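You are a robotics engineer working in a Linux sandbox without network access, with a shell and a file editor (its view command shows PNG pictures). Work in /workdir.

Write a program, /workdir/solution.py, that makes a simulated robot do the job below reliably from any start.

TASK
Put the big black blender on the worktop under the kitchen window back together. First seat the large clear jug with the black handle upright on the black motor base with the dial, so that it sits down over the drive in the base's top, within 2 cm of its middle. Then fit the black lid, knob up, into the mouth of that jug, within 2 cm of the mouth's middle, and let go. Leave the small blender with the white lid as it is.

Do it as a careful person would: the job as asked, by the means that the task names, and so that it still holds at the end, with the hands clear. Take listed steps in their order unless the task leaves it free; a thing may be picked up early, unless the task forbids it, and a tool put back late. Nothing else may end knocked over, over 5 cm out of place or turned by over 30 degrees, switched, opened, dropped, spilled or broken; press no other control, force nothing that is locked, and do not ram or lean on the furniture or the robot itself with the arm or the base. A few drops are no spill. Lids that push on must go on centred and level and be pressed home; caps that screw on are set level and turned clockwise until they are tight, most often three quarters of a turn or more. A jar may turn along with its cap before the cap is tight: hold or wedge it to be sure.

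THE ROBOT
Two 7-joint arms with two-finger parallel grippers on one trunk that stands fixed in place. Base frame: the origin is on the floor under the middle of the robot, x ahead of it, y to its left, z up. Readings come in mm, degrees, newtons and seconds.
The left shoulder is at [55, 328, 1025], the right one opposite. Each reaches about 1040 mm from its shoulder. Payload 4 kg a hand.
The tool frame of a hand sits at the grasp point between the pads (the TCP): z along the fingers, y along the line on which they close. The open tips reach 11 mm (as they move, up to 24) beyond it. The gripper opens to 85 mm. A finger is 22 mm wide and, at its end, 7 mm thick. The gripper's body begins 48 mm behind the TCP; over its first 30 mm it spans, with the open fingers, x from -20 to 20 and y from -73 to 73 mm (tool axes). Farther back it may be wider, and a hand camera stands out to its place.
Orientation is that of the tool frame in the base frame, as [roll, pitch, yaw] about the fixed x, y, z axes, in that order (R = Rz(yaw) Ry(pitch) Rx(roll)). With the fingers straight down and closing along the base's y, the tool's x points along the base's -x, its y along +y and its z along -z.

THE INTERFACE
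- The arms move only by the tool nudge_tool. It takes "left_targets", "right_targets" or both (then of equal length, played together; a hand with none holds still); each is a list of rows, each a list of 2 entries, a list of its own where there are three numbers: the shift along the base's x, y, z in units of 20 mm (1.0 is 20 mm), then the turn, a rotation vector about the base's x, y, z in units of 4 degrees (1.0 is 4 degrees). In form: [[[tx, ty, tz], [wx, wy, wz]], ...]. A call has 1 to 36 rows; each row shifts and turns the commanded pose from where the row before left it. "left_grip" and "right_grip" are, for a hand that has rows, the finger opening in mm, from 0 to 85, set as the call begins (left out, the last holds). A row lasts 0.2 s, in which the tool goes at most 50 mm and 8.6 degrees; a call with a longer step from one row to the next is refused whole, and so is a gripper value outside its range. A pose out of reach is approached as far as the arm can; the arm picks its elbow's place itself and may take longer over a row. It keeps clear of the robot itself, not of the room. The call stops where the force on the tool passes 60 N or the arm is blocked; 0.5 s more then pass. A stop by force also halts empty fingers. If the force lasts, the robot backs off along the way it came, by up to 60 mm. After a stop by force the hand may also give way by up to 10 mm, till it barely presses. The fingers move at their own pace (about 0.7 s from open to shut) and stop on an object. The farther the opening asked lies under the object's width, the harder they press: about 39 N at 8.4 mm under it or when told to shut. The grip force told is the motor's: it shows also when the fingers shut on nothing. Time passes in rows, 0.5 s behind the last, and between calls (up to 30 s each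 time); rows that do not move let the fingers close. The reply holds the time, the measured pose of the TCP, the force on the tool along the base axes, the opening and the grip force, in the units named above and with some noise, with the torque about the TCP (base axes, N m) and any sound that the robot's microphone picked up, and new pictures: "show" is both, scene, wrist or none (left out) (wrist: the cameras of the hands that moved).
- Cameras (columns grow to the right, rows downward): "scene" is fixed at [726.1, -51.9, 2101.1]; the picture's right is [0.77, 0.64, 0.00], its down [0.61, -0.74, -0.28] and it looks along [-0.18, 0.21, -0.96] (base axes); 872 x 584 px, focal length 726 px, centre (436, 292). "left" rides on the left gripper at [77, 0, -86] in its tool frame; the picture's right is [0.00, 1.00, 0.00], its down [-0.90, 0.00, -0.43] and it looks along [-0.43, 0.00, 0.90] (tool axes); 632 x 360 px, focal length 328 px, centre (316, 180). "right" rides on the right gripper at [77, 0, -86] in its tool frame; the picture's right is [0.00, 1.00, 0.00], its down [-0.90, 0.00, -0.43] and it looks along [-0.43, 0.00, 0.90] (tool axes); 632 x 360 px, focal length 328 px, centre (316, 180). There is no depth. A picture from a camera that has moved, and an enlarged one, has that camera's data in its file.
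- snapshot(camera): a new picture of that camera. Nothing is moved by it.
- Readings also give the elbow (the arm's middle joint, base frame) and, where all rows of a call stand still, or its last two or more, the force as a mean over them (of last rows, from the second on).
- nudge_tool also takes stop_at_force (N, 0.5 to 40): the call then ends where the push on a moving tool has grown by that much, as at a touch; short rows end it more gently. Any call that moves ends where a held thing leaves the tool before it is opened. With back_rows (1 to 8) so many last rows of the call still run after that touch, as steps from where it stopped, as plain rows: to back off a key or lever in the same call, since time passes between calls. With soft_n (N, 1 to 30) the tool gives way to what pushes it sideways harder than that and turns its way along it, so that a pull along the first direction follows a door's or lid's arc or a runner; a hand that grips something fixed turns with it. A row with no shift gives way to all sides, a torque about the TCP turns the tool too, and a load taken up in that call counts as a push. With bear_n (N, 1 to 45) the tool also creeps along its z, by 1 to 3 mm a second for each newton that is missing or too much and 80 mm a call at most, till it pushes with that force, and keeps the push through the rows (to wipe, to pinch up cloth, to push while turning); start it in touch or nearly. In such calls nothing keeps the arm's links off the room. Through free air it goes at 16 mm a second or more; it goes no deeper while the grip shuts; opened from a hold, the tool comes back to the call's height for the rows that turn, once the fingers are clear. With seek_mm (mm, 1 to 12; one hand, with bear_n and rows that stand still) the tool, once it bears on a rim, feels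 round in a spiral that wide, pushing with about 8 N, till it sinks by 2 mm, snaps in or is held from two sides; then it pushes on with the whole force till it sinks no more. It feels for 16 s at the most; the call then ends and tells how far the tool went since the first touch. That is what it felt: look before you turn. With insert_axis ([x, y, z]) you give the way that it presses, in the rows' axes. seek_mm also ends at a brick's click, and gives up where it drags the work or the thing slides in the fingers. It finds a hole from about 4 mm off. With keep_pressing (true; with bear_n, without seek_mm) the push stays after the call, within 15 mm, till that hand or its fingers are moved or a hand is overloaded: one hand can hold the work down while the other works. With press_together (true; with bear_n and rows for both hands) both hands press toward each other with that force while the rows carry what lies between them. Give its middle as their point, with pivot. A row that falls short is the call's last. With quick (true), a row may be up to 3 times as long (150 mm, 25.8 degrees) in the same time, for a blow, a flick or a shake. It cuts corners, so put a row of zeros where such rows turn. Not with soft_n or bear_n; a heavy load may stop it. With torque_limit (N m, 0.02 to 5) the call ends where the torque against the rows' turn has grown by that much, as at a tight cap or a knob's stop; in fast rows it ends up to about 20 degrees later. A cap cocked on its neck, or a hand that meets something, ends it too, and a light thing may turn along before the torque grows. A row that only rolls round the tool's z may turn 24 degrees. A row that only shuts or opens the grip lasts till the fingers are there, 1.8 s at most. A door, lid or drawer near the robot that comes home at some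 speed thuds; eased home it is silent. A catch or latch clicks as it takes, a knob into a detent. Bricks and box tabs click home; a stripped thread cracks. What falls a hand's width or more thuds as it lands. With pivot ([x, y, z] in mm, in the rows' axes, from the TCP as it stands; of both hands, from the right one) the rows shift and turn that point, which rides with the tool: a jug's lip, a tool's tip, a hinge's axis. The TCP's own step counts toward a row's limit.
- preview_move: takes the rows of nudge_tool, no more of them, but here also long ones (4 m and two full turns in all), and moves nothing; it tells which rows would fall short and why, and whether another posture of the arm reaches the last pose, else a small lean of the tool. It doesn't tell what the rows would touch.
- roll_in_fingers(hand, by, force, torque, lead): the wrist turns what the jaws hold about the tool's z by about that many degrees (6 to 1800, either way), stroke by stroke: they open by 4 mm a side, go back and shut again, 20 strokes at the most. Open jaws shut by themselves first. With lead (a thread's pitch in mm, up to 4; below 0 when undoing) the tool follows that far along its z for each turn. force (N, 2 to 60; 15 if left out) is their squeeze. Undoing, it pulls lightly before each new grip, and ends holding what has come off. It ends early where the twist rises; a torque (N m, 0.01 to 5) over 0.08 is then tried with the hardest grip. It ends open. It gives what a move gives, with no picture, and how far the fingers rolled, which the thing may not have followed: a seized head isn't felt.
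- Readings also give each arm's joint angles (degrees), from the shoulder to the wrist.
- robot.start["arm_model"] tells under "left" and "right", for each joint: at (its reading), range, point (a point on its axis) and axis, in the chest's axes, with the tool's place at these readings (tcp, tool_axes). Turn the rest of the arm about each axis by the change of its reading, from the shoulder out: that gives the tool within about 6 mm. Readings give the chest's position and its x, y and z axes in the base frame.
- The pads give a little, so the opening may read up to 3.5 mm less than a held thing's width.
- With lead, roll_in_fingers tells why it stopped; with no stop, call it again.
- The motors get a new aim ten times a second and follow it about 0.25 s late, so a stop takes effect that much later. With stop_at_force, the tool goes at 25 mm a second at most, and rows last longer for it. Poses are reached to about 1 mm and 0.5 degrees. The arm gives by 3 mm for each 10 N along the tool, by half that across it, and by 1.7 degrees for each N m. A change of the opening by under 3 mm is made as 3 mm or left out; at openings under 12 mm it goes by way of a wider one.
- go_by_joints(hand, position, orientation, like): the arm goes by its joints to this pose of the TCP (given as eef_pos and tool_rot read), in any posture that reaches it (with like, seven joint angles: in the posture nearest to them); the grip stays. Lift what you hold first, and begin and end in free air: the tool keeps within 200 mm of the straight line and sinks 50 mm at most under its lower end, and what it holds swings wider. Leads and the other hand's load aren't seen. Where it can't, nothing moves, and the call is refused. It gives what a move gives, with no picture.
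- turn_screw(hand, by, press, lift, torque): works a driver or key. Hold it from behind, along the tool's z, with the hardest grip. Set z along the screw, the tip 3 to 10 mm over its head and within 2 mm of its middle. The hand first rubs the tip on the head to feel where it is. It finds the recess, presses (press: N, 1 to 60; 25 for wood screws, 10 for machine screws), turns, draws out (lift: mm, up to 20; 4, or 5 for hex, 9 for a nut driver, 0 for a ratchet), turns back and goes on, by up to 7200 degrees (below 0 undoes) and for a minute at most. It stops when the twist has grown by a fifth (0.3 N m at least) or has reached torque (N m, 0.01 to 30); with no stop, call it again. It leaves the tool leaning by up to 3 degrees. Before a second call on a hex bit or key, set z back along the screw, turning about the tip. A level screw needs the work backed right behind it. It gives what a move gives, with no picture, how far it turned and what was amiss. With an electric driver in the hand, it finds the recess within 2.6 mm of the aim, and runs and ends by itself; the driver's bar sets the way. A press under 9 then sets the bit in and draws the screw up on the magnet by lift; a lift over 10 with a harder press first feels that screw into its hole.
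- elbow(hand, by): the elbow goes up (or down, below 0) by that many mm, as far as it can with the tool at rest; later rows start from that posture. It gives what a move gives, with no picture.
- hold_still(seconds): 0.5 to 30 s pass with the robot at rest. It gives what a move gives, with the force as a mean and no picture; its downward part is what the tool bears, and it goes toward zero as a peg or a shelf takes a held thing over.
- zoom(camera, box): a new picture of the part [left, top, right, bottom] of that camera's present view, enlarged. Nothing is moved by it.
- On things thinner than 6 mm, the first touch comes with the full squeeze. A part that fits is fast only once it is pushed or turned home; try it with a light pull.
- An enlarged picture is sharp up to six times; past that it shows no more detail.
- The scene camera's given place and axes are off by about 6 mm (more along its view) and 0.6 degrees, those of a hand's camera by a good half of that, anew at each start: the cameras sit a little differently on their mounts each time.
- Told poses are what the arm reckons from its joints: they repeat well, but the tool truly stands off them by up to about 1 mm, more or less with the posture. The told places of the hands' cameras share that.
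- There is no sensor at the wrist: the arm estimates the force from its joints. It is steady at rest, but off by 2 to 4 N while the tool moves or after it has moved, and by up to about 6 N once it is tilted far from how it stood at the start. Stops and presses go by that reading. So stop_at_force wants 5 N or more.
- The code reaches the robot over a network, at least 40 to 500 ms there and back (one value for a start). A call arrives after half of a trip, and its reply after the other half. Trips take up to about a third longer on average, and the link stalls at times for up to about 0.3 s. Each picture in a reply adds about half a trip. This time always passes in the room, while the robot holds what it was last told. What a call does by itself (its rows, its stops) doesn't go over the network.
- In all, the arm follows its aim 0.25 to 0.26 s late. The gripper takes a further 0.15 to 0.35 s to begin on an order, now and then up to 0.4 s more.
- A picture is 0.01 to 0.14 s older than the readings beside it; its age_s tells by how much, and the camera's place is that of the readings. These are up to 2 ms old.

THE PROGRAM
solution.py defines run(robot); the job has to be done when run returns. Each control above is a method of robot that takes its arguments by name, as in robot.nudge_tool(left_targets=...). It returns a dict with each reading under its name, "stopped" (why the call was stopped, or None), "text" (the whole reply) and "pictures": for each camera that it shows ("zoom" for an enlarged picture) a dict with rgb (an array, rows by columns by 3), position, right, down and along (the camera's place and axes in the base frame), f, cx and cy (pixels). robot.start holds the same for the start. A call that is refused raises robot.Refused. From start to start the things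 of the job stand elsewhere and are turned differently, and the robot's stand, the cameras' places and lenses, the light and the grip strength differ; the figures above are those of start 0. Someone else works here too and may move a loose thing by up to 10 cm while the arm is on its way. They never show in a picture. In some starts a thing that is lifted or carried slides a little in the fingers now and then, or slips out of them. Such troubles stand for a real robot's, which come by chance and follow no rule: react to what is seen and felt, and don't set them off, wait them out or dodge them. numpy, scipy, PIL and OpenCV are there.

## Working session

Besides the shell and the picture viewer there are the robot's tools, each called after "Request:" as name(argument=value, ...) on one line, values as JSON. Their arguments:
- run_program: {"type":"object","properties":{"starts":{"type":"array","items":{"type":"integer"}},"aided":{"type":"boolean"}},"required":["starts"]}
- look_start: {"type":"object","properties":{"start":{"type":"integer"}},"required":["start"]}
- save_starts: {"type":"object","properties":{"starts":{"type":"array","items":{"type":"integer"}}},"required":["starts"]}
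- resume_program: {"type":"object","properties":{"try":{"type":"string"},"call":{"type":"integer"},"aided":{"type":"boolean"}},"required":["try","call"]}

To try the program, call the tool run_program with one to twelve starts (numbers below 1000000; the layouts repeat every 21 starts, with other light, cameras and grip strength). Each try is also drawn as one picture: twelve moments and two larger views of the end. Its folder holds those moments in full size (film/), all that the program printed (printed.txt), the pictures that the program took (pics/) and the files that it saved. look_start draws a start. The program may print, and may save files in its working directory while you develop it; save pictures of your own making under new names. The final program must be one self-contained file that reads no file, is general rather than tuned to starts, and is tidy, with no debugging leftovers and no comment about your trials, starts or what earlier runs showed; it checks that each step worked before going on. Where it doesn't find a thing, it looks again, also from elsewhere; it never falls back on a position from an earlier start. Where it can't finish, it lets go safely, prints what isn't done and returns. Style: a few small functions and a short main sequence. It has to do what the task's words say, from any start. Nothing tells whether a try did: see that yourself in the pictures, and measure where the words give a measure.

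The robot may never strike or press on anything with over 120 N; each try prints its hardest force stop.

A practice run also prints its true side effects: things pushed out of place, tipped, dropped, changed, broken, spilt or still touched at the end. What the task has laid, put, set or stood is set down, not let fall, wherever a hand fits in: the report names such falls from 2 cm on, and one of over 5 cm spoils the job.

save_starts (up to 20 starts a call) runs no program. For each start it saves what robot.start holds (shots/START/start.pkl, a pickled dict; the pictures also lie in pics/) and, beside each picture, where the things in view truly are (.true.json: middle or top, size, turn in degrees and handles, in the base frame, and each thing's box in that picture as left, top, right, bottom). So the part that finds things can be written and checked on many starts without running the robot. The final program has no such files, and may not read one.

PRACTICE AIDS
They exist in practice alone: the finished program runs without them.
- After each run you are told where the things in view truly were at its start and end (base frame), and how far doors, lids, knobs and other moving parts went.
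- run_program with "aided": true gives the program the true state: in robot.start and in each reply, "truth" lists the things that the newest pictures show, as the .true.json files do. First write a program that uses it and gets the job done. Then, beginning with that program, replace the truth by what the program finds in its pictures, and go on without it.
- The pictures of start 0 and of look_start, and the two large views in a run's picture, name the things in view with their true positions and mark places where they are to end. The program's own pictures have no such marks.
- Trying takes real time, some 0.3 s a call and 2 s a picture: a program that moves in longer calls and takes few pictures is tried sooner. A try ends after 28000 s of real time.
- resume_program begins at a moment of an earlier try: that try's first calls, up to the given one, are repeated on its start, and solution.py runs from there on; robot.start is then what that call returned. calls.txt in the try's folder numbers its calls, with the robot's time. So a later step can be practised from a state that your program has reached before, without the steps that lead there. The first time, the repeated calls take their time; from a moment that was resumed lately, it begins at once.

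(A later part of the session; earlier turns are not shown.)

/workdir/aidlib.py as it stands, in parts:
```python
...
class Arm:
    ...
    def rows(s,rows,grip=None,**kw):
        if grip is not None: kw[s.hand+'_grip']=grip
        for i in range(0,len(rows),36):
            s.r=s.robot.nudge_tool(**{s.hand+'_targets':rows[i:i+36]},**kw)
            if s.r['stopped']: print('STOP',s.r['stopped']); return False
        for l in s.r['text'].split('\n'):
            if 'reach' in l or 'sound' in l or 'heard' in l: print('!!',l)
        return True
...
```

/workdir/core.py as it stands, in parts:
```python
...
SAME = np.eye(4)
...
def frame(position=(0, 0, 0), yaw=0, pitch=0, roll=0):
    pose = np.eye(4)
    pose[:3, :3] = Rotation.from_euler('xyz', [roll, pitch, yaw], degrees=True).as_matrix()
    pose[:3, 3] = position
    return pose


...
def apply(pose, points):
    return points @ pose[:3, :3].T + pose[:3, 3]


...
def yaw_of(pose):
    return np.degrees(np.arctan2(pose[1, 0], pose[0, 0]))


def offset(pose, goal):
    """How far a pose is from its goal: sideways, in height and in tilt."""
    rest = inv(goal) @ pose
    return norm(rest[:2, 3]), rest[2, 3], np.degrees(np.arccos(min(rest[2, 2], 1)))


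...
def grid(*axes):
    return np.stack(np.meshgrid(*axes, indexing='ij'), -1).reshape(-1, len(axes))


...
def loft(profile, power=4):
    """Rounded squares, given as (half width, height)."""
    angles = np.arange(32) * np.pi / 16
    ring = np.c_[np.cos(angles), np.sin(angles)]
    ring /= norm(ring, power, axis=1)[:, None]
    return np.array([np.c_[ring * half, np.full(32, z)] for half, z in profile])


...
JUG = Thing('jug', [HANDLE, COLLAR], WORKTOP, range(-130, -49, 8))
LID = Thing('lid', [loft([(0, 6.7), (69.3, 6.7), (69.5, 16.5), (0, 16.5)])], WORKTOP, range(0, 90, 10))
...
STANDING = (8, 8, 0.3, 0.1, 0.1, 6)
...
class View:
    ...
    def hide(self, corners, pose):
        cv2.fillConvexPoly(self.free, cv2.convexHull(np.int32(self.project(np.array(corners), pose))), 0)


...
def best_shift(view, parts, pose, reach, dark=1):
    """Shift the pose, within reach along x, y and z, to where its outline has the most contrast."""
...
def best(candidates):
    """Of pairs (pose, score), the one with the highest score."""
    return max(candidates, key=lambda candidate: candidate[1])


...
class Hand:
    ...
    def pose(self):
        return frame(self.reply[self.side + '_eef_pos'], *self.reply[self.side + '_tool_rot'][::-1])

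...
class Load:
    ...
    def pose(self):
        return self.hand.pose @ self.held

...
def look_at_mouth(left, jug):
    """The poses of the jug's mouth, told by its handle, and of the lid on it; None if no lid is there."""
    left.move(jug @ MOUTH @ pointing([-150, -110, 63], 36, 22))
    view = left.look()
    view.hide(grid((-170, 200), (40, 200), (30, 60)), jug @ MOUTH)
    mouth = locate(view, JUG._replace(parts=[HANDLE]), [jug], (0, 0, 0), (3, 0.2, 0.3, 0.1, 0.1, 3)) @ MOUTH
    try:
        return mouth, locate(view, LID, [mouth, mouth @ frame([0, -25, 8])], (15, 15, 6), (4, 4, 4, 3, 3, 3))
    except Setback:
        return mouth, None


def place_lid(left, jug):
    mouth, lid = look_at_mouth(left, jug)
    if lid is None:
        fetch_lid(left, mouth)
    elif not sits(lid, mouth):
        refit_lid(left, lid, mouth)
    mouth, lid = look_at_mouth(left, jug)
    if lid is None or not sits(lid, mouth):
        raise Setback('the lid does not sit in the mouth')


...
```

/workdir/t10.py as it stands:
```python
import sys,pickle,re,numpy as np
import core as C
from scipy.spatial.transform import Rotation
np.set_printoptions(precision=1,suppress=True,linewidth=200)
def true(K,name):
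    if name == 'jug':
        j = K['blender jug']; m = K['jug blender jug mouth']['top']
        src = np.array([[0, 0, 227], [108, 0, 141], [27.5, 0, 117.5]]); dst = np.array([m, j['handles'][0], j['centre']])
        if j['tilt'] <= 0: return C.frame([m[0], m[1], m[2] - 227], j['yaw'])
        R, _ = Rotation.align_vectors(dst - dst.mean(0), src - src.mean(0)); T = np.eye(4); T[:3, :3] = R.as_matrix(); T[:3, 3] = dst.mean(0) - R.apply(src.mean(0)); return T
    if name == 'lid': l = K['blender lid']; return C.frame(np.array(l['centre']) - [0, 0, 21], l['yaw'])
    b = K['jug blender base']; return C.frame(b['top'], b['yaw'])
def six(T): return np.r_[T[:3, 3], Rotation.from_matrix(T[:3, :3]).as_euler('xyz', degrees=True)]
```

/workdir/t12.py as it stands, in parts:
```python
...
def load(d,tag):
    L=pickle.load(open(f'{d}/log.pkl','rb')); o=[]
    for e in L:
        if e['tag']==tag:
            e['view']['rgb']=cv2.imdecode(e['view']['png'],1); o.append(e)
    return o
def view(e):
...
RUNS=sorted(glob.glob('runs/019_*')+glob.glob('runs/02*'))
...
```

```bash
cd /workdir && python3 - <<'E'
s=open('core.py').read()
old=s[s.index("    try:\n        return mouth, locate(view, LID"):s.index("def place_lid(")]
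new='''    lid, contrast = best_shift(view, LID.parts, mouth @ frame([0, -12, 4]), (20, 30, 6))
    return mouth, locate(view, LID, [lid], (0, 0, 0), (4, 4, 4, 3, 3, 3)) if contrast > 0.12 else None


'''
open('core.py','w').write(s.replace(old,new))
E
cat > t17.py <<'E'
from t12 import *
for d in RUNS:
    j=load(d,'run')[0]; jug=j['calls'][0][1]; o=[]
    for e in (j,load(d,'place_lid')[-1]):
        v=view(e); mouth=jug@C.MOUTH
        v.hide(C.grid((-170, 200), (40, 200), (30, 60)), mouth)
        l,c=C.best_shift(v,C.LID.parts,mouth@C.frame([0,-12,4]),(20,30,6))
        l,s=C.fit(v,C.LID.parts,l,(4,4,4,3,3,3))
        o+=['%.3f %.2f'%(c,s),np.array(C.offset(l,mouth))]
    print(d[9:],*o)
E
python3 t17.py
cat > dev.py <<'E'


# ======== development wrapper: logs only ========
import builtins, pickle, sys
np.set_printoptions(precision=1, suppress=True, linewidth=200)
_OUT = open('out.txt', 'w'); _LOG = []; _KNOWN = {}; _STATE = {}
def _p(*a): builtins.print(*a, file=_OUT, flush=True)
def print(*a): builtins.print(*a); _p('##', *a)
def _six(T): return np.r_[T[:3, 3], Rotation.from_matrix(T[:3, :3]).as_euler('xyz', degrees=True)]
def _callers():
    f = sys._getframe(2)
    while f:
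        n = f.f_code.co_name
        if (n == '__exit__' or not n.startswith(('_', '<'))) and n not in ('move', 'feel', 'reach', 'play', 'grip', 'carry', 'swing'): return n
        f = f.f_back
def _true(name):
    K = _KNOWN
    if name == 'jug':
        j = K['blender jug']; m = K['jug blender jug mouth']['top']
        src = np.array([[0, 0, 227], [108, 0, 141], [27.5, 0, 117.5]]); dst = np.array([m, j['handles'][0], j['centre']])
        if j['tilt'] <= 0: return frame([m[0], m[1], m[2] - 227], j['yaw'])
        R, _ = Rotation.align_vectors(dst - dst.mean(0), src - src.mean(0)); T = np.eye(4); T[:3, :3] = R.as_matrix(); T[:3, 3] = dst.mean(0) - R.apply(src.mean(0)); return T
    if name == 'lid': l = K['blender lid']; return frame(np.array(l['centre']) - [0, 0, 21], l['yaw'])
    b = K['jug blender base']; return frame(b['top'], b['yaw'])
def _err(name, T):
    try: G = _true(name)
    except KeyError: return str(_six(T))
    t = _KNOWN['blender lid']['tilt'] if name == 'lid' else _KNOWN['blender jug']['tilt'] if name == 'jug' else 0
    c = np.array([0, 0, 21. if name == 'lid' else 0])
    return 'true %s y%.0f t%d err %s y%.1f t%.1f' % (np.round(G[:3, 3]).astype(int), yaw_of(G), t, apply(T, c) - apply(G, c), (yaw_of(T) - yaw_of(G) + 45) % 90 - 45, offset(T, SAME)[2])
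def _m(self, ok):
    r = self.reply
    _p('m %.0f' % r['clock'], self.side[0], _callers(), np.round(self.pose[:3, 3]).astype(int), np.round(r[self.side + '_joint angles']).astype(int), 'E', np.round(r[self.side + '_elbow']).astype(int), 'F', np.round(r[self.side + '_force']).astype(int), 'w%.0f' % self.width, 'STOP ' + r['stopped'][:90] if not ok else '')
_play = Hand.play
def _play2(self, rows, **o):
    ok = _play(self, rows, **o); r = self.reply
    for t in r.get('truth') or []: _KNOWN[t['name']] = t
    if 'show' in o:
        c = dict(r['pictures'][self.side]); c['png'] = cv2.imencode('.png', c.pop('rgb'))[1]
        _LOG.append(dict(tag='look', cam=self.side, view=c, known=dict(_KNOWN), tool=self.pose, width=self.width, mount=self.mount, calls=[], clock=r['clock']))
    elif rows[0] != Hand.STILL[0] or not ok: _m(self, ok)
    for l in r['text'].split('\n'):
        if 'reach' in l or 'sound' in l or 'heard' in l: _p('!!', l[:160])
    return ok
Hand.play = _play2
_swing = Hand.swing
def _swing2(self, goal, posture): _swing(self, goal, posture); _m(self, not self.reply['stopped'])
Hand.swing = _swing2
_fit = fit
def fit(view, parts, start, slack, dark=1):
    r = _fit(view, parts, start, slack, dark); _STATE.setdefault('fits', []).append(r)
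    if dark < 0: _p('calib', _six(inv(r[0]) @ view.pose), 'sup %.2f' % r[1]); _LOG[-1]['tag'] = 'calib'
    return r
_locate = locate
def locate(view, thing, guesses, reach=(10, 10, 0), slack=STANDING):
    f = sys._getframe(1); who = f.f_code.co_name; _STATE['fits'] = []
    held = f.f_locals['load'].held if who == 'watch_lid' else SAME
    try: return _locate(view, thing, guesses, reach, slack)
    finally:
        T, s = best(_STATE['fits']); _LOG[-1]['tag'] = who; _LOG[-1]['calls'].append((thing.name, guesses[0] @ held, reach, slack, T @ held, s))
        _p('see %d' % (len(_LOG) - 1), who, thing.name, 'sup %.2f' % s, _err(thing.name, T @ held), *(('slid', _six(inv(guesses[0]) @ T)) if who == 'watch_lid' else ()))
_search = search
def search(view, thing, xs, ys):
    T, s = _search(view, thing, xs, ys); _LOG[-1]['tag'] = 'search'; _LOG[-1]['calls'].append((thing.name, None, xs, ys, T, s))
    _p('see %d search' % (len(_LOG) - 1), thing.name, 'sup %.2f' % s, _err(thing.name, T)); return T, s
_run = run
def run(robot):
    try: _run(robot)
    finally: pickle.dump(_LOG, open('log.pkl', 'wb'))
E
cat core.py dev.py > solution.py
cat > sm.py <<'E'
"""compact summary of dev runs"""
import sys,re,glob,numpy as np
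from collections import defaultdict
for pat in sys.argv[1:]:
  for d in sorted(glob.glob(f'runs/{pat}*')):
    S=defaultdict(list); E=[]; notes=[]; Q=[]
    for l in open(d+'/out.txt'):
        m=re.match(r'see \d+ (\S+) (.*?) sup (\S+) true .*err \[(.*?)\] y(\S+)',l)
        if m: S[m[1][:9]+':'+m[2][:3]].append([float(m[3]),np.abs(np.array(m[4].split(),float)).max(),abs(float(m[5]))])
        m=re.match(r'm \d+ l (\S+) \[.*?\] \[(.*?)\] E \[(.*?)\] F \[(.*?)\]',l)
        if m: E.append((m[1],np.array(m[3].split(),int))); Q.append(np.array(m[2].split(),int))
        if l.startswith(('##','!!')) and 'is seated' not in l: notes.append(l.strip()[:110])
        if 'STOP' in l and not re.search('seat_jug|press_home|set_down',l): notes.append(re.sub(r'\s+',' ',re.sub(r'\] \[.*?\] E \[.*?\]',']',l))[:130])
    print(d[5:],' '.join('%s %.2f/%.1f/%.1f'%(k,min(a[0] for a in v if a[1]<12 or k[0]=='w'),max(a[1] for a in v if a[1]<12 or k[0]=='w'),max(a[2] for a in v if a[1]<12 or k[0]=='w')) for k,v in S.items()))
    e=max(E,key=lambda e:e[1][1]); print('   elbow maxy',*e,'maxx',*max(E,key=lambda e:e[1][0]),'minz',*min(E,key=lambda e:e[1][2]),'|q|',np.abs(Q).max(0))
    for n in notes: print('   ',n)
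E
```

```text
start14 0.034 0.41 [30.7  3.4  2.3] 0.201 0.91 [ 1.4 -0.   0.4]
start2 0.042 0.49 [27.7  2.3  1.4] 0.201 0.92 [ 2.  -1.   0.3]
start0 0.038 0.60 [ 8.6 -8.6  4.7] 0.198 0.90 [ 2.2 -0.6  0.1]
start1 0.046 0.30 [44.6 13.3  5.1] 0.199 0.89 [ 2.2 -0.4  0.3]
start11 0.036 0.38 [21.1  0.3  2.7] 0.191 0.87 [5.7 2.1 0.5]
start16 0.039 0.49 [28.4  2.7  1.7] 0.199 0.93 [1.6 1.7 0.2]
start7 0.046 0.61 [ 9.4 -7.5  4. ] 0.195 0.90 [4.9 0.6 0.4]
start9 0.041 0.49 [26.5  3.3  0.9] 0.195 0.86 [ 3.8 -0.6  0.4]
```

Request:
run_program(starts=[16,9,19,6], aided=true)

```text
start 16: the program ran to its end; ended at 212 s after 99 calls; force stops 0; side effects: none; picture: runs/021_start16/film.png
truly, at the start (base frame, mm): blender jug middle [546.0, -105.0, 1043.0], turned -90.0 degrees; jug blender base top [780.0, 425.0, 1080.0], turned -90.0 degrees; blender lid middle [605.0, 440.0, 946.0], turned 92.0 degrees; jug blender jug mouth top [546.0, -78.0, 1152.0], turned -90.0 degrees; dishwasher tablet middle [351.0, 572.0, 937.0], turned 1.0 degrees; dishwasher tablet dish middle [368.0, 586.0, 935.0], turned 0.0 degrees; air fryer right start button middle [664.0, -170.0, 1189.0], slid to -0.0 (shut 0.0, open 2.0); blender cup middle [710.0, 250.0, 1138.0], turned -90.0 degrees; jug blender speed dial middle [678.0, 425.0, 985.0], turned to 0.0 degrees (shut 0.0, open 120.0); cup lid middle [710.0, 250.0, 1213.0], turned -90.0 degrees; jug blender paddle middle [546.0, -78.0, 943.0], turned to 0.0 degrees (shut 0.0, open 360.0); personal blender middle [710.0, 250.0, 1004.0], turned -90.0 degrees; air fryer left start button middle [664.0, 80.0, 1189.0], slid to -0.0 (shut 0.0, open 2.0); air fryer heat dial middle [657.0, -45.0, 1189.0], turned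 to 0.0 degrees (shut 0.0, open 210.0); strawberry middle [576.0, 644.0, 944.0], turned -88.0 degrees; strawberry middle [617.0, 643.0, 944.0], turned -93.0 degrees
truly, at the end (base frame, mm): blender jug middle [780.0, 398.0, 1198.0], turned -88.0 degrees; jug blender base top [780.0, 425.0, 1080.0], turned -90.0 degrees; blender lid middle [782.0, 422.0, 1328.0], turned 93.0 degrees; jug blender jug mouth top [779.0, 425.0, 1307.0], turned -88.0 degrees; cup lid middle [710.0, 250.0, 1213.0], turned -90.0 degrees; dishwasher tablet middle [351.0, 572.0, 937.0], turned 1.0 degrees
truly, parts that move: air fryer right start button slides from 0 (shut) to 2 (open) mm: -0 at the start, -0 to -0 on the way, -0 at the end; jug blender speed dial turns from 0 (shut) to 120 (open) degrees: 0 at the start, 0 to 0 on the way, 0 at the end; jug blender paddle turns from 0 (shut) to 360 (open) degrees: 0 at the start, 0 to 0 on the way, 0 at the end; air fryer left start button slides from 0 (shut) to 2 (open) mm: -0 at the start, -0 to -0 on the way, -0 at the end; air fryer heat dial turns from 0 (shut) to 210 (open) degrees: 0 at the start, 0 to 0 on the way, 0 at the end; air fryer right basket slides from 0 (shut) to 200 (open) mm: 0 at the start, 0 to 0 on the way, 0 at the end; air fryer left basket slides from 0 (shut) to 200 (open) mm: 0 at the start, 0 to 0 on the way, 0 at the end; kitchen top drawer slides from 0 (shut) to 390 (open) mm: 0 at the start, 0 to 0 on the way, 0 at the end
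The jug is seated on its base and the lid is in its mouth.

start 9: the program ran to its end; ended at 225 s after 99 calls; force stops 0; side effects: none; picture: runs/021_start9/film.png
truly, at the start (base frame, mm): blender jug middle [476.0, 42.0, 1043.0], turned -90.0 degrees; jug blender base top [730.0, 475.0, 1080.0], turned -90.0 degrees; blender lid middle [545.0, 466.0, 946.0], turned -96.0 degrees; jug blender jug mouth top [476.0, 69.0, 1152.0], turned -90.0 degrees; blender cup middle [660.0, 300.0, 1138.0], turned -90.0 degrees; personal blender paddle middle [660.0, 300.0, 1093.0], turned to 0.0 degrees (shut 0.0, open 360.0); cup lid middle [660.0, 300.0, 1213.0], turned -90.0 degrees; personal blender middle [660.0, 300.0, 1004.0], turned -90.0 degrees; jug blender speed dial middle [628.0, 475.0, 985.0], turned to 0.0 degrees (shut 0.0, open 120.0); jug blender paddle middle [476.0, 69.0, 943.0], turned to 0.0 degrees (shut 0.0, open 360.0); dishwasher tablet middle [301.0, 622.0, 937.0], turned 1.0 degrees; dishwasher tablet dish middle [318.0, 636.0, 935.0], turned 0.0 degrees; paper towel roll middle [670.0, -550.0, 1073.0], turned -90.0 degrees; jug blender middle [730.0, 475.0, 1006.0], turned -90.0 degrees; paper towel stand middle [670.0, -550.0, 1082.0], turned -90.0 degrees; air fryer heat dial middle [607.0, 5.0, 1189.0], turned to 0.0 degrees (shut 0.0, open 210.0)
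truly, at the end (base frame, mm): blender jug middle [732.0, 450.0, 1198.0], turned -91.0 degrees; jug blender base top [730.0, 475.0, 1080.0], turned -90.0 degrees; blender lid middle [732.0, 477.0, 1328.0], turned -90.0 degrees; jug blender jug mouth top [732.0, 478.0, 1307.0], turned -91.0 degrees; cup lid middle [660.0, 300.0, 1213.0], turned -90.0 degrees; blender cup middle [660.0, 300.0, 1138.0], turned -90.0 degrees; personal blender paddle middle [660.0, 300.0, 1093.0], turned to 0.0 degrees (shut 0.0, open 360.0); paper towel roll middle [670.0, -550.0, 1073.0], turned -90.0 degrees
truly, parts that move: personal blender paddle turns from 0 (shut) to 360 (open) degrees: 0 at the start, 0 to 0 on the way, 0 at the end; jug blender speed dial turns from 0 (shut) to 120 (open) degrees: 0 at the start, 0 to 0 on the way, 0 at the end; jug blender paddle turns from 0 (shut) to 360 (open) degrees: 0 at the start, -0.2 to 0 on the way, -0.2 at the end; air fryer heat dial turns from 0 (shut) to 210 (open) degrees: 0 at the start, 0 to 0 on the way, 0 at the end; air fryer right basket slides from 0 (shut) to 200 (open) mm: 0 at the start, 0 to 0 on the way, 0 at the end; air fryer left start button slides from 0 (shut) to 2 (open) mm: -0 at the start, -0 to -0 on the way, -0 at the end; personal blender mix button slides from 0 (shut) to 2 (open) mm: -0 at the start, -0 to -0 on the way, -0 at the end; air fryer right start button slides from 0 (shut) to 2 (open) mm: -0 at the start, -0 to -0 on the way, -0 at the end
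The jug is seated on its base and the lid is in its mouth.

start 19: the program ran to its end; ended at 211 s after 99 calls; force stops 0; side effects: none; picture: runs/021_start19/film.png
truly, at the start (base frame, mm): blender jug middle [568.0, 297.0, 1043.0], turned -90.0 degrees; jug blender base top [780.0, 475.0, 1080.0], turned -90.0 degrees; blender lid middle [563.0, 526.0, 946.0], turned 99.0 degrees; jug blender jug mouth top [568.0, 324.0, 1152.0], turned -90.0 degrees; jug blender paddle middle [568.0, 324.0, 943.0], turned to 0.0 degrees (shut 0.0, open 360.0); blender cup middle [710.0, 300.0, 1138.0], turned -90.0 degrees; dishwasher tablet middle [351.0, 622.0, 937.0], turned 1.0 degrees; cup lid middle [710.0, 300.0, 1213.0], turned -90.0 degrees; dishwasher tablet dish middle [368.0, 636.0, 935.0], turned 0.0 degrees; air fryer left start button middle [664.0, 130.0, 1189.0], slid to -0.0 (shut 0.0, open 2.0); personal blender middle [710.0, 300.0, 1004.0], turned -90.0 degrees; jug blender speed dial middle [678.0, 475.0, 985.0], turned to 0.0 degrees (shut 0.0, open 120.0); paper towel roll middle [720.0, -550.0, 1073.0], turned -90.0 degrees; air fryer heat dial middle [657.0, 5.0, 1189.0], turned to 0.0 degrees (shut 0.0, open 210.0); paper towel stand middle [720.0, -550.0, 1082.0], turned -90.0 degrees; jug blender middle [780.0, 475.0, 1006.0], turned -90.0 degrees
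truly, at the end (base frame, mm): blender jug middle [781.0, 451.0, 1198.0], turned -88.0 degrees; jug blender base top [780.0, 475.0, 1080.0], turned -90.0 degrees; blender lid middle [782.0, 477.0, 1328.0], turned 92.0 degrees; jug blender jug mouth top [780.0, 478.0, 1307.0], turned -88.0 degrees; cup lid middle [710.0, 300.0, 1213.0], turned -90.0 degrees; air fryer left start button middle [664.0, 130.0, 1189.0], slid to -0.0 (shut 0.0, open 2.0); blender cup middle [710.0, 300.0, 1138.0], turned -90.0 degrees
truly, parts that move: jug blender paddle turns from 0 (shut) to 360 (open) degrees: 0 at the start, -0.6 to 0 on the way, -0.6 at the end; air fryer left start button slides from 0 (shut) to 2 (open) mm: -0 at the start, -0 to -0 on the way, -0 at the end; jug blender speed dial turns from 0 (shut) to 120 (open) degrees: 0 at the start, 0 to 0 on the way, 0 at the end; air fryer heat dial turns from 0 (shut) to 210 (open) degrees: 0 at the start, 0 to 0 on the way, 0 at the end; personal blender paddle turns from 0 (shut) to 360 (open) degrees: 0 at the start, 0 to 0 on the way, 0 at the end; personal blender mix button slides from 0 (shut) to 2 (open) mm: -0 at the start, -0 to -0 on the way, -0 at the end; air fryer left basket slides from 0 (shut) to 200 (open) mm: 0 at the start, 0 to 0 on the way, 0 at the end; corner bowl cupboard door turns from 0 (shut) to 105 (open) degrees: 0 at the start, 0 to 0 on the way, 0 at the end
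The jug is seated on its base and the lid is in its mouth.

start 6: the program ran to its end; ended at 225 s after 99 calls; force stops 0; side effects: none; picture: runs/021_start6/film.png
truly, at the start (base frame, mm): blender jug middle [567.0, -89.0, 1043.0], turned -90.0 degrees; jug blender base top [830.0, 425.0, 1080.0], turned -90.0 degrees; blender lid middle [566.0, 214.0, 946.0], turned -118.0 degrees; jug blender jug mouth top [567.0, -62.0, 1152.0], turned -90.0 degrees; dishwasher tablet middle [401.0, 572.0, 937.0], turned 1.0 degrees; dishwasher tablet dish middle [418.0, 586.0, 935.0], turned 0.0 degrees; air fryer right start button middle [714.0, -170.0, 1189.0], slid to -0.0 (shut 0.0, open 2.0); jug blender paddle middle [567.0, -62.0, 943.0], turned to 0.0 degrees (shut 0.0, open 360.0); jug blender speed dial middle [728.0, 425.0, 985.0], turned to 0.0 degrees (shut 0.0, open 120.0); blender cup middle [760.0, 250.0, 1138.0], turned -90.0 degrees; cup lid middle [760.0, 250.0, 1213.0], turned -90.0 degrees; personal blender middle [760.0, 250.0, 1004.0], turned -90.0 degrees; air fryer left start button middle [714.0, 80.0, 1189.0], slid to -0.0 (shut 0.0, open 2.0); strawberry middle [626.0, 644.0, 944.0], turned -88.0 degrees; air fryer heat dial middle [707.0, -45.0, 1189.0], turned to 0.0 degrees (shut 0.0, open 210.0)
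truly, at the end (base frame, mm): blender jug middle [829.0, 398.0, 1198.0], turned -89.0 degrees; jug blender base top [830.0, 425.0, 1080.0], turned -90.0 degrees; blender lid middle [826.0, 425.0, 1328.0], turned -178.0 degrees; jug blender jug mouth top [829.0, 426.0, 1307.0], turned -89.0 degrees; dishwasher tablet middle [401.0, 572.0, 937.0], turned 1.0 degrees
truly, parts that move: air fryer right start button slides from 0 (shut) to 2 (open) mm: -0 at the start, -0 to -0 on the way, -0 at the end; jug blender paddle turns from 0 (shut) to 360 (open) degrees: 0 at the start, 0 to 0.1 on the way, 0.1 at the end; jug blender speed dial turns from 0 (shut) to 120 (open) degrees: 0 at the start, 0 to 0 on the way, 0 at the end; air fryer left start button slides from 0 (shut) to 2 (open) mm: -0 at the start, -0 to -0 on the way, -0 at the end; air fryer heat dial turns from 0 (shut) to 210 (open) degrees: 0 at the start, 0 to 0 on the way, 0 at the end; air fryer right basket slides from 0 (shut) to 200 (open) mm: 0 at the start, 0 to 0 on the way, 0 at the end; air fryer left basket slides from 0 (shut) to 200 (open) mm: 0 at the start, 0 to 0 on the way, 0 at the end; kitchen top drawer slides from 0 (shut) to 390 (open) mm: 0 at the start, 0 to 0 on the way, 0 at the end
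The jug is seated on its base and the lid is in its mouth.
```

```bash
cd /workdir && python3 sm.py 021; grep '^m ' runs/021_start19/out.txt | sed 's/  */ /g' | cut -c1-120
```

```text
021_start16 search:mot 0.85/1.9/0.1 search:jug 0.82/1.3/0.2 close_in:jug 0.82/2.7/0.8 place_jug:mot 0.73/0.9/0.2 watch_jug:jug 0.83/5.8/5.7 look_at_m:jug 0.82/1.3/0.5 search:lid 1.00/1.1/0.2 close_in:lid 0.93/1.9/0.5 watch_lid:lid 0.98/2.4/1.0 look_at_m:lid 0.89/1.5/0.7
   elbow maxy place_jug [   8  491 1410] maxx fetch_lid [ 324  206 1329] minz close_in [ 241   35 1264] |q| [160  54 111 131 163 118 154]
021_start19 search:mot 0.73/2.8/0.2 search:jug 0.77/1.7/0.1 close_in:jug 0.75/2.5/1.2 place_jug:mot 0.73/1.3/0.3 watch_jug:jug 0.85/4.9/3.9 look_at_m:jug 0.76/4.9/2.3 search:lid 0.94/2.4/0.3 close_in:lid 0.90/1.6/0.8 watch_lid:lid 0.98/1.2/0.7 look_at_m:lid 0.82/2.1/0.1
   elbow maxy get_ready [  21  461 1423] maxx press_home [ 333  259 1337] minz close_in [ 281   61 1262] |q| [168  55 131 137 149 117 154]
021_start6 search:mot 0.85/2.3/0.3 search:jug 0.82/1.8/0.1 close_in:jug 0.83/4.1/2.7 place_jug:mot 0.73/1.6/0.2 watch_jug:jug 0.83/5.1/5.4 look_at_m:jug 0.78/1.2/0.1 search:lid 1.00/1.9/0.1 close_in:lid 0.98/1.3/0.3 watch_lid:lid 0.99/1.2/0.6 look_at_m:lid 0.88/1.8/0.8
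   elbow maxy withdraw [-115  572 1321] maxx press_home [ 307  245 1355] minz close_in [ 278  -21 1104] |q| [164  78 133 114 137 117 155]
    !! left hand out of reach, approached as far as the arm can: row 17 (row 17: joint 6 at its end (1 is at the s
021_start9 search:mot 0.79/1.2/0.2 search:jug 0.66/1.5/0.0 close_in:jug 0.76/1.6/0.8 place_jug:mot 0.74/2.1/0.2 watch_jug:jug 0.84/4.4/5.3 look_at_m:jug 0.86/1.0/0.5 search:lid 0.93/1.7/0.6 close_in:lid 0.92/1.0/0.3 watch_lid:lid 0.93/1.7/0.7 look_at_m:lid 0.91/2.0/0.2
   elbow maxy withdraw [ -61  608 1317] maxx press_home [ 329  215 1327] minz close_in [ 223   19 1257] |q| [159  56 147 134 141 117 151]
m 5 l get_ready [ 270 336 1260] [-100 20 -131 75 16 117 154] E [ 21 461 1423] F [1 0 1] w85 
m 13 l get_ready [ 330 380 1330] [ 3 -40 10 102 0 60 8] E [-209 350 1347] F [1 2 0] w85 
m 18 r get_ready [ 270 -335 1260] [ -76 -18 -42 75 -13 117 -151] E [ 22 -205 1425] F [-1 -1 -1] w85 
m 28 r get_ready [ 280 -479 1280] [ 5 -52 30 113 -3 53 28] E [-266 -367 1288] F [ 1 2 -1] w85 
m 29 l find [ 330 380 1330] [ 3 -40 10 102 0 60 8] E [-209 350 1348] F [0 1 0] w85 
m 33 l find [ 340 130 1320] [-14 -30 -34 90 -4 67 -16] E [-152 285 1386] F [0 2 0] w85 
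m 42 l close_in [ 442 201 1275] [ -4 -16 -41 99 39 60 44] E [ -59 330 1429] F [2 2 1] w36 
m 44 l close_in [ 456 209 1222] [-11 -18 -46 114 49 44 30] E [ -74 312 1423] F [1 2 1] w36 
m 46 l close_in [ 475 217 1175] [-27 -19 -57 126 70 30 4] E [ -70 274 1421] F [0 1 0] w36 
m 50 l close_in [ 500 224 1157] [-44 -17 -71 132 104 28 -30] E [ -41 248 1425] F [-1 2 1] w36 
m 54 l close_in [ 525 229 1144] [-72 -12 -98 137 130 40 -55] E [ 18 244 1435] F [0 2 0] w36 
m 57 l close_in [ 549 232 1139] [ -85 -16 -105 135 140 38 -64] E [ 37 213 1428] F [-1 1 -1] w36 
m 60 l close_in [ 571 235 1136] [ -96 -18 -111 134 149 38 -72] E [ 59 196 1424] F [0 1 0] w36 
m 65 l lift [ 572 235 1155] [ -89 -14 -105 132 143 34 -64] E [ 44 220 1431] F [-1 2 -5] w19 
m 66 l lift [ 567 235 1156] [ -87 -14 -105 132 142 35 -63] E [ 41 223 1432] F [-1 2 -6] w19 
m 68 l place_jug [ 567 236 1336] [-69 -34 -54 107 114 -18 -37] E [ -35 108 1369] F [-1 2 -6] w20 
m 70 l place_jug [ 546 345 1441] [-67 -26 -34 94 122 -36 -35] E [ -19 161 1402] F [ 0 1 -6] w20 
m 73 l place_jug [ 823 346 1440] [-149 -33 -107 52 118 -37 -51] E [ 253 196 1375] F [ 0 2 -5] w20 
m 75 l place_jug [ 819 345 1331] [-146 -28 -122 75 101 -17 -21] E [ 221 201 1392] F [ 1 2 -5] w20 
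m 83 r place_jug [ 330 49 1149] [-22 -23 -82 138 -37 -30 5] E [-103 -277 1409] F [1 0 0] w0 
m 91 r place_jug [ 626 431 1095] [-106 -72 -140 45 -72 -30 30] E [ 155 61 1148] F [ 0 0 -2] w0 
m 97 l seat_jug [ 808 356 1309] [-138 -32 -114 81 79 -8 0] E [ 218 167 1379] F [ 0 2 -6] w20 
m 102 l seat_jug [ 784 389 1307] [-134 -34 -104 86 68 -13 8] E [ 215 148 1372] F [ 1 2 -5] w20 
m 104 l centre_jug [ 784 391 1305] [-136 -32 -106 86 71 -16 7] E [ 214 164 1380] F [ 0 3 -5] w20 
m 108 l seat_jug [ 784 391 1292] [-135 -35 -102 88 63 -19 12] E [ 223 147 1367] F [ 1 2 -3] w20 STOP stopped in row 8 (l
m 117 l let_go [ 721 376 1300] [-121 -29 -93 97 62 -18 18] E [ 156 145 1390] F [-1 1 0] w36 
m 123 r place_jug [ 330 51 1149] [ -56 -3 -132 139 -56 -52 31] E [ 33 -319 1445] F [2 0 0] w0 
m 130 r place_jug [ 280 -481 1280] [ -3 -48 32 113 -14 55 40] E [-250 -320 1309] F [ 2 -1 -3] w0 
m 132 l withdraw [ 678 366 1306] [-108 -26 -83 103 62 -16 21] E [ 107 146 1401] F [0 2 1] w36 
m 137 l withdraw [ 330 379 1330] [-11 -38 9 102 -14 62 22] E [-197 286 1355] F [0 1 1] w85 
m 139 l withdraw [ 330 380 1330] [ 3 -40 10 102 0 60 8] E [-209 350 1348] F [0 3 0] w85 
m 143 l look_at_mouth [ 635 365 1370] [-25 17 -67 73 81 79 -75] E [ 162 388 1429] F [1 2 0] w85 
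m 147 l find [ 330 380 1330] [ 2 -40 10 102 -1 60 8] E [-210 345 1347] F [0 2 0] w85 
m 155 l close_in [ 534 487 1114] [-108 -37 -84 119 14 10 -57] E [ 132 80 1355] F [0 0 0] w60 
m 157 l close_in [ 549 506 1044] [-121 -46 -94 124 10 -2 -60] E [ 205 62 1315] F [0 1 1] w60 
m 159 l close_in [563 523 991] [-129 -52 -102 125 6 -11 -63] E [ 262 63 1280] F [1 1 1] w60 
m 163 l close_in [562 524 963] [-132 -55 -105 127 5 -15 -64] E [ 281 61 1262] F [-1 1 1] w60 
m 167 l lift [562 524 984] [-130 -52 -103 126 6 -12 -63] E [ 266 66 1280] F [0 1 0] w36 
m 168 l lift [562 524 983] [-130 -52 -103 126 6 -12 -63] E [ 267 66 1279] F [0 1 0] w36 
m 171 l fetch_lid [ 562 524 1114] [-120 -36 -91 115 12 8 -54] E [ 174 104 1361] F [1 1 0] w36 
m 173 l fetch_lid [ 553 424 1176] [-96 -32 -79 111 17 22 -55] E [ 73 101 1378] F [1 2 1] w36 
m 177 l fetch_lid [ 552 423 1373] [-90 -19 -75 78 19 53 -42] E [ 50 185 1420] F [-1 2 0] w36 
m 180 l fetch_lid [ 779 435 1374] [-158 -40 -116 28 -9 67 -32] E [ 311 211 1341] F [0 1 1] w36 
m 182 l fetch_lid [ 779 436 1370] [-157 -41 -116 28 -8 67 -32] E [ 311 210 1340] F [1 1 0] w36 
m 186 l fetch_lid [ 780 442 1359] [-163 -41 -119 22 -13 73 -32] E [ 324 235 1338] F [ 1 2 -1] w36 
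m 189 l press_home [ 780 471 1356] [-165 -41 -120 24 -14 72 -30] E [ 326 245 1340] F [1 1 0] w36 
m 191 l press_home [ 784 480 1355] [-168 -41 -121 21 -16 73 -29] E [ 333 259 1337] F [0 1 1] w36 
m 193 l press_home [ 783 477 1350] [-158 -39 -117 37 -8 59 -30] E [ 305 217 1348] F [0 0 1] w36 
m 195 l press_home [ 780 475 1346] [-156 -39 -116 41 -8 56 -30] E [ 297 207 1350] F [2 2 7] w36 
m 200 l let_go [ 738 434 1367] [-146 -35 -111 45 -4 59 -32] E [ 258 180 1365] F [0 1 2] w60 
m 202 l look_at_mouth [ 634 364 1371] [-107 -24 -92 73 12 46 -39] E [ 99 158 1407] F [0 1 2] w60 
m 205 l withdraw [ 600 340 1388] [-96 -23 -85 72 16 51 -41] E [ 67 160 1410] F [2 2 1] w60 
m 209 l withdraw [ 331 380 1331] [ -5 -39 9 102 -8 60 16] E [-203 312 1353] F [-1 2 1] w85 
m 211 l withdraw [ 330 380 1330] [ 3 -40 10 102 0 60 8] E [-209 350 1348] F [0 2 0] w85 
```

```bash
cd /workdir && grep -B12 -A4 '!!' runs/021_start6/out.txt | sed 's/  */ /g' | cut -c1-150; grep -E 'watch_jug|look_at|place_jug m' runs/021_start19/out.txt | grep see | sed 's/  */ /g' | cut -c1-150;  grep -E 'close_in' runs/021_start6/out.txt | sed 's/  */ /g' | cut -c1-120 | head -14
```

```text
see 18 watch_jug jug sup 0.86 true [ 829 426 1080] y-89 t0 err [ 0.6 -1.3 1.2] y-2.9 t0.9
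m 125 r place_jug [ 330 51 1149] [ -48 -3 -124 138 -56 -51 31] E [ 30 -320 1445] F [ 0 -2 0] w0 
m 131 r place_jug [ 281 -481 1280] [ -2 -49 32 113 -12 54 39] E [-253 -327 1306] F [ 0 2 -1] w0 
m 133 l withdraw [ 725 331 1292] [ 63 34 93 109 37 -38 37] E [ 179 119 1369] F [2 3 2] w36 
m 135 l withdraw [ 726 330 1300] [ 64 33 93 108 38 -37 36] E [ 175 124 1373] F [-1 2 2] w36 
m 142 l withdraw [ 329 381 1330] [ 53 -45 7 102 -137 -78 143] E [-115 572 1321] F [ 1 1 -1] w85 
m 151 l withdraw [ 330 381 1330] [ 3 -40 10 102 0 60 8] E [-209 349 1348] F [2 3 0] w85 
m 155 l look_at_mouth [ 675 319 1371] [-10 23 -59 64 85 82 -72] E [ 214 367 1415] F [ 0 4 -1] w85 
see 19 look_at_mouth jug sup 0.80 true [ 829 426 1080] y-89 t0 err [ 0.7 1.2 -0. ] y0.1 t0.0
m 160 l find [ 330 380 1329] [ 1 -40 10 102 -2 60 10] E [-210 340 1348] F [2 2 1] w85 
see 20 search lid sup 1.00 true [566 214 925] y-118 t0 err [1.9 0.6 0. ] y-0.1 t0.0
m 170 l close_in [ 566 171 1114] [-128 -69 -108 30 8 117 -89] E [ 289 9 1173] F [-1 4 -2] w60 
!! left hand out of reach, approached as far as the arm can: row 17 (row 17: joint 6 at its end (1 is at the shoulder); short by 9.0 mm and 2.0 degree
see 21 close_in lid sup 0.98 true [566 214 925] y-118 t0 err [-0. 1.2 0. ] y0.3 t0.0
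m 172 l close_in [ 568 190 1040] [-127 -74 -107 37 3 112 -95] E [ 293 -3 1136] F [ 0 3 -1] w60 
see 22 close_in lid sup 1.00 true [566 214 925] y-118 t0 err [-0.3 1.3 0. ] y0.1 t0.0
m 175 l close_in [566 212 990] [-124 -77 -107 47 0 104 -98] E [ 281 -16 1117] F [0 3 0] w60 
see 11 place_jug motor base sup 0.73 true [ 780 475 1080] y-90 t0 err [-1.3 0.3 0.8] y0.3 t0.1
see 12 watch_jug jug sup 0.97 true [ 816 415 1114] y-97 t5 err [1.6 0.5 1.2] y0.3 t4.4
see 13 watch_jug jug sup 0.94 true [ 802 441 1098] y-90 t1 err [2.7 0.9 0.4] y-2.4 t0.7
see 14 watch_jug jug sup 0.95 true [ 777 474 1097] y-87 t0 err [0.8 0.9 1.1] y0.5 t1.2
see 15 watch_jug jug sup 0.96 true [ 778 474 1094] y-90 t1 err [-0.5 0.8 1.9] y1.4 t0.2
see 16 watch_jug jug sup 0.86 true [ 778 477 1081] y-90 t1 err [0.6 0.8 1.8] y1.8 t0.8
see 17 watch_jug jug sup 0.86 true [ 780 476 1080] y-86 t0 err [-0.1 0.1 1.4] y-1.1 t0.6
see 18 watch_jug jug sup 0.85 true [ 779 477 1080] y-86 t0 err [ 4.9 -1.7 0.2] y-3.9 t1.3
see 19 look_at_mouth jug sup 0.83 true [ 779 477 1080] y-86 t0 err [ 4.9 -0.4 -0.1] y-2.3 t0.0
see 32 look_at_mouth jug sup 0.76 true [ 780 478 1080] y-88 t0 err [ 3.9 -0.2 -0. ] y-1.6 t0.0
see 32 look_at_mouth lid sup 0.82 true [ 782 477 1307] y92 t0 err [ 2.1 0.8 -0.1] y0.1 t0.5
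m 42 l close_in [ 425 -176 1248] [82 36 1 54 68 91 14] E [ 100 84 1364] F [3 3 2] w36 
see 4 close_in jug sup 0.89 true [567 -62 925] y-90 t0 err [0.4 0.1 0.1] y-0.0 t0.0
m 44 l close_in [ 445 -168 1199] [82 36 3 69 74 84 0] E [ 101 84 1364] F [1 3 2] w36 
see 5 close_in jug sup 0.86 true [567 -62 925] y-90 t0 err [1.1 0. 0.1] y-0.4 t0.1
m 49 l close_in [ 470 -162 1155] [ 81 38 5 79 80 79 -13] E [ 105 73 1355] F [1 3 3] w36 
see 6 close_in jug sup 0.91 true [567 -62 925] y-90 t0 err [0.1 0.2 0.4] y0.0 t0.1
m 53 l close_in [ 497 -157 1143] [ 80 41 8 83 86 77 -20] E [ 111 58 1342] F [2 3 2] w36 
see 7 close_in jug sup 0.84 true [567 -62 925] y-90 t0 err [-0.1 -0.4 0.9] y-0.2 t0.1
m 56 l close_in [ 523 -153 1137] [ 79 43 11 86 94 76 -28] E [ 119 46 1330] F [0 4 0] w36 
see 8 close_in jug sup 0.83 true [567 -62 925] y-90 t0 err [ 4.1 -0.5 0.9] y-2.7 t0.1
m 59 l close_in [ 549 -151 1137] [ 77 43 11 88 98 71 -31] E [ 131 53 1334] F [2 3 0] w36 
see 9 close_in jug sup 0.85 true [567 -62 925] y-90 t0 err [ 1.1 -1.5 0.7] y-2.1 t0.1
m 62 l close_in [ 568 -151 1138] [ 75 44 12 86 99 69 -30] E [ 141 51 1329] F [-1 3 0] w36 
see 10 close_in jug sup 0.83 true [567 -62 925] y-90 t0 err [-0.1 -1.3 0.7] y-1.0 t0.1
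```

```bash
cd /workdir && cat > t18.py <<'E'
from t12 import *
inv=np.linalg.inv
piv=C.TOP_BAR; out=[]
for d in RUNS:
    W=load(d,'watch_jug')
    for k,e in enumerate(W):
        v=view(e); G=true(e['known'],'jug'); _,guess,reach,slack,T,s=e['calls'][0]
        R=[]
        for sag in (0,0.5,1):
            g=guess@piv@C.frame(yaw=-12*sag,pitch=-7*sag)@inv(piv)
            R.append(C.fit(v,C.JUG.parts,C.best_shift(v,C.JUG.parts,g,(20,20,10))[0],slack))
        R.append(C.fit(v,C.JUG.parts,guess,slack))
        R.append(C.fit(v,C.JUG.parts,guess,(6,6,3,0.2,0.2,4)))
        out.append((d,k,len(W),G[2,3],[(six(inv(G)@p),s) for p,s in R]))
pickle.dump(out,open('t18.pkl','wb'))
for name,sel in (('hover',lambda o:1088<o[3]<1100),('seated',lambda o:o[3]<1083),('last',lambda o:o[1]==o[2]-1)):
    O=[o for o in out if sel(o)]
    for lab,f in (('primary',lambda R:R[0]),('best',lambda R:max(R[:3],key=lambda r:r[1])),('handicap',lambda R:max(enumerate(R[:3]),key=lambda r:r[1][1]-0.05*(r[0]>0))[1]),('noshift',lambda R:R[3]),('flat',lambda R:R[4])):
        E=np.array([f(o[4])[0] for o in O]); print(name,lab,len(E),'mean',E.mean(0),'sd',E.std(0),'max',np.abs(E).max(0))
for o in out:
    if o[0].endswith('021_start19') and o[3]<1083: print([(r[0][[0,1,5]],round(r[1],2)) for r in o[4]])
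E
python3 t18.py | sed 's/  */ /g;s/array//g;s/np.float64//g'
```

```text
hover primary 34 mean [-0.3 1.7 1.1 0.7 0.3 -0.3] sd [1.2 1.3 1.2 0.6 0.4 1.4] max [3.1 4.4 3.1 1.6 1.2 3.6]
hover best 34 mean [-0.2 1.9 1. 0.6 0.1 -0.9] sd [1.4 1.4 1.3 0.7 0.6 2. ] max [4.6 5.9 3.1 1.6 1.4 7.4]
hover handicap 34 mean [-0.3 1.7 1.1 0.7 0.3 -0.3] sd [1.2 1.3 1.2 0.6 0.4 1.4] max [3.1 4.4 3.1 1.6 1.2 3.6]
hover noshift 34 mean [-0.3 1.6 1.1 0.7 0.3 -0.2] sd [1.2 1.2 1.2 0.6 0.4 1.4] max [3.1 4. 3.1 1.6 1.2 3.6]
hover flat 34 mean [-0.1 1.6 0.8 0.4 0.1 -0.5] sd [1.1 1.3 1.1 0.6 0.4 1.2] max [2.5 4.4 2.8 1.6 0.9 3.6]
seated primary 36 mean [ 0.1 0.4 1.4 0.4 0.1 -0.4] sd [1.3 0.6 1. 0.5 0.4 1.1] max [3.8 1.6 3.1 1.3 0.7 2.3]
seated best 36 mean [ 0.5 0.9 1.1 0.4 -0.1 -1.2] sd [1.3 1.5 1.1 0.6 0.5 1.4] max [3.8 5.4 3. 1.4 0.9 3.9]
seated handicap 36 mean [ 0.1 0.4 1.4 0.4 0.1 -0.4] sd [1.3 0.6 1. 0.5 0.4 1.1] max [3.8 1.6 3.1 1.3 0.7 2.3]
seated noshift 36 mean [ 0.1 0.4 1.4 0.4 0.1 -0.5] sd [1.3 0.6 1. 0.4 0.4 1.1] max [3.8 1.7 3. 1.2 0.7 2.3]
seated flat 36 mean [ 0.1 0.4 1.3 0.4 0.1 -0.5] sd [1.4 1.1 1. 0.6 0.4 1.2] max [3.4 2.8 3.1 1.5 0.8 3.1]
last primary 12 mean [ 0.3 0.5 1.4 0.4 0. -0.7] sd [1.2 0.4 0.9 0.4 0.4 1.1] max [3.3 1.3 3. 1. 0.6 2.3]
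last best 12 mean [ 0.8 1.2 1.1 0.4 -0.2 -1.5] sd [1.2 1.5 0.9 0.6 0.5 1.5] max [3.6 4.8 3. 1.4 0.9 3.9]
last handicap 12 mean [ 0.3 0.5 1.4 0.4 0. -0.7] sd [1.2 0.4 0.9 0.4 0.4 1.1] max [3.3 1.3 3. 1. 0.6 2.3]
last noshift 12 mean [ 0.3 0.6 1.4 0.4 0.1 -0.7] sd [1.2 0.4 0.9 0.4 0.4 1.1] max [3.3 1.3 3. 1. 0.7 2.3]
last flat 12 mean [ 0.5 0.6 1.3 0.3 -0. -0.9] sd [1.2 0.5 0.9 0.5 0.4 1.2] max [3.4 1.5 3. 1.1 0.7 2.6]
[(([-0.8, 0.5, 1.8]), (0.86)), (([ 0.1, 3.2, -0. ]), (0.8)), (([ 1.5, 4.3, -1.9]), (0.77)), (([-0.8, 0.4, 1.7]), (0.86)), (([-0.8, 0.2, 1.8]), (0.85))]
[(([-0.1, -0.1, -1.1]), (0.86)), (([ 1.1, 2.6, -2.7]), (0.82)), (([ 2. , 4.8, -4.6]), (0.82)), (([ 0. , -0.3, -1.2]), (0.85)), (([ 0.4, -0.5, -1.6]), (0.84))]
[(([ 0.1, 0.6, -0.6]), (0.83)), (([ 0.7, 1.4, -1.7]), (0.83)), (([ 2.1, 4.8, -3.9]), (0.85)), (([ 0.1, 0.6, -0.6]), (0.83)), (([ 0.2, 0.8, -0.8]), (0.83))]
```

```bash
cd /workdir && cat > t19.py <<'E'
from t12 import *
inv=np.linalg.inv
D=[]
for d in RUNS:
    b=load(d,'place_jug')[0]; B=b['calls'][0][4]; be=(B-true(b['known'],'base'))[:3,3]
    for k,e in enumerate(load(d,'watch_jug')):
        G=true(e['known'],'jug')
        if G[2,3]<1100 and abs(G[1,3]-B[1,3])<10: D.append((view(e),G,e['calls'][0][1],be))
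def ev(lab,parts):
    E=[];S=[]
    for v,G,g,be in D:
        p,s=C.fit(v,parts,G@C.frame([1,1,0]),(6,6,6,3,3,4)); E.append(np.r_[(p-G)[:3,3]-be,six(inv(G)@p)[3:],G[2,3]]); S.append(s)
    E=np.array(E);S=np.array(S)
    h=E[:,6]>1085
    print(lab,'hover',E[h,:6].mean(0),E[h,:3].std(0),'%.3f'%S[h].mean(),'seat',E[~h,:6].mean(0),E[~h,:3].std(0),'%.3f'%S[~h].mean())
ev('now',C.JUG.parts)
for lab,pr,pw in (('w-.5',[(54.3,0),(55.3,15.8)],4),('p3.7',[(54.8,0),(55.8,15.8)],3.7),('p4.4',[(54.3,0),(55.3,15.8)],4.4),('h16.5',[(54.8,0),(55.8,16.5)],4),('b.5',[(54.8,0.5),(55.8,15.8)],4),('taper',[(54,0),(56,15.8)],4)):
    ev(lab,[C.HANDLE,C.loft(pr,pw)])
E
python3 t19.py | sed 's/  */ /g'
```

```text
now hover [1.6 0.4 0.5 1.1 0.5 0.6] [0.8 0.7 0.3] 0.941 seat [ 0.7 -0.1 0.2 0.4 0.1 -0.4] [0.7 0.5 0.5] 0.836
w-.5 hover [0.6 0.3 0.4 0.9 0.4 0.8] [0.9 0.8 0.3] 0.941 seat [-0.1 0.1 0.4 0.5 0.3 0.2] [0.8 0.5 0.4] 0.849
p3.7 hover [0.4 0.5 0.7 1. 0.6 1.1] [1. 0.8 0.3] 0.939 seat [-0.4 0.3 0.5 0.4 0.4 0.5] [0.8 0.5 0.4] 0.843
p4.4 hover [2. 0.1 0.2 1. 0.3 0.2] [0.8 0.7 0.3] 0.940 seat [ 1.3 -0.3 0.1 0.6 0. -0.6] [0.7 0.5 0.4] 0.838
h16.5 hover [3.4 0.7 0.8 2.3 0.7 0.8] [1.4 0.9 0.4] 0.924 seat [1.9 0.3 0.5 1.6 0.4 0.1] [1. 0.5 0.4] 0.844
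b.5 hover [0.5 0.1 0.3 0.7 0.3 0.8] [0.7 0.7 0.3] 0.931 seat [ 0.1 -0.1 0.2 0.3 0.2 -0.3] [1.4 0.6 0.5] 0.815
taper hover [0.2 0.1 0.3 0.5 0.3 0.7] [0.8 0.8 0.3] 0.941 seat [ 0. -0.1 0.2 0.2 0.2 -0.2] [0.9 0.5 0.4] 0.822
```

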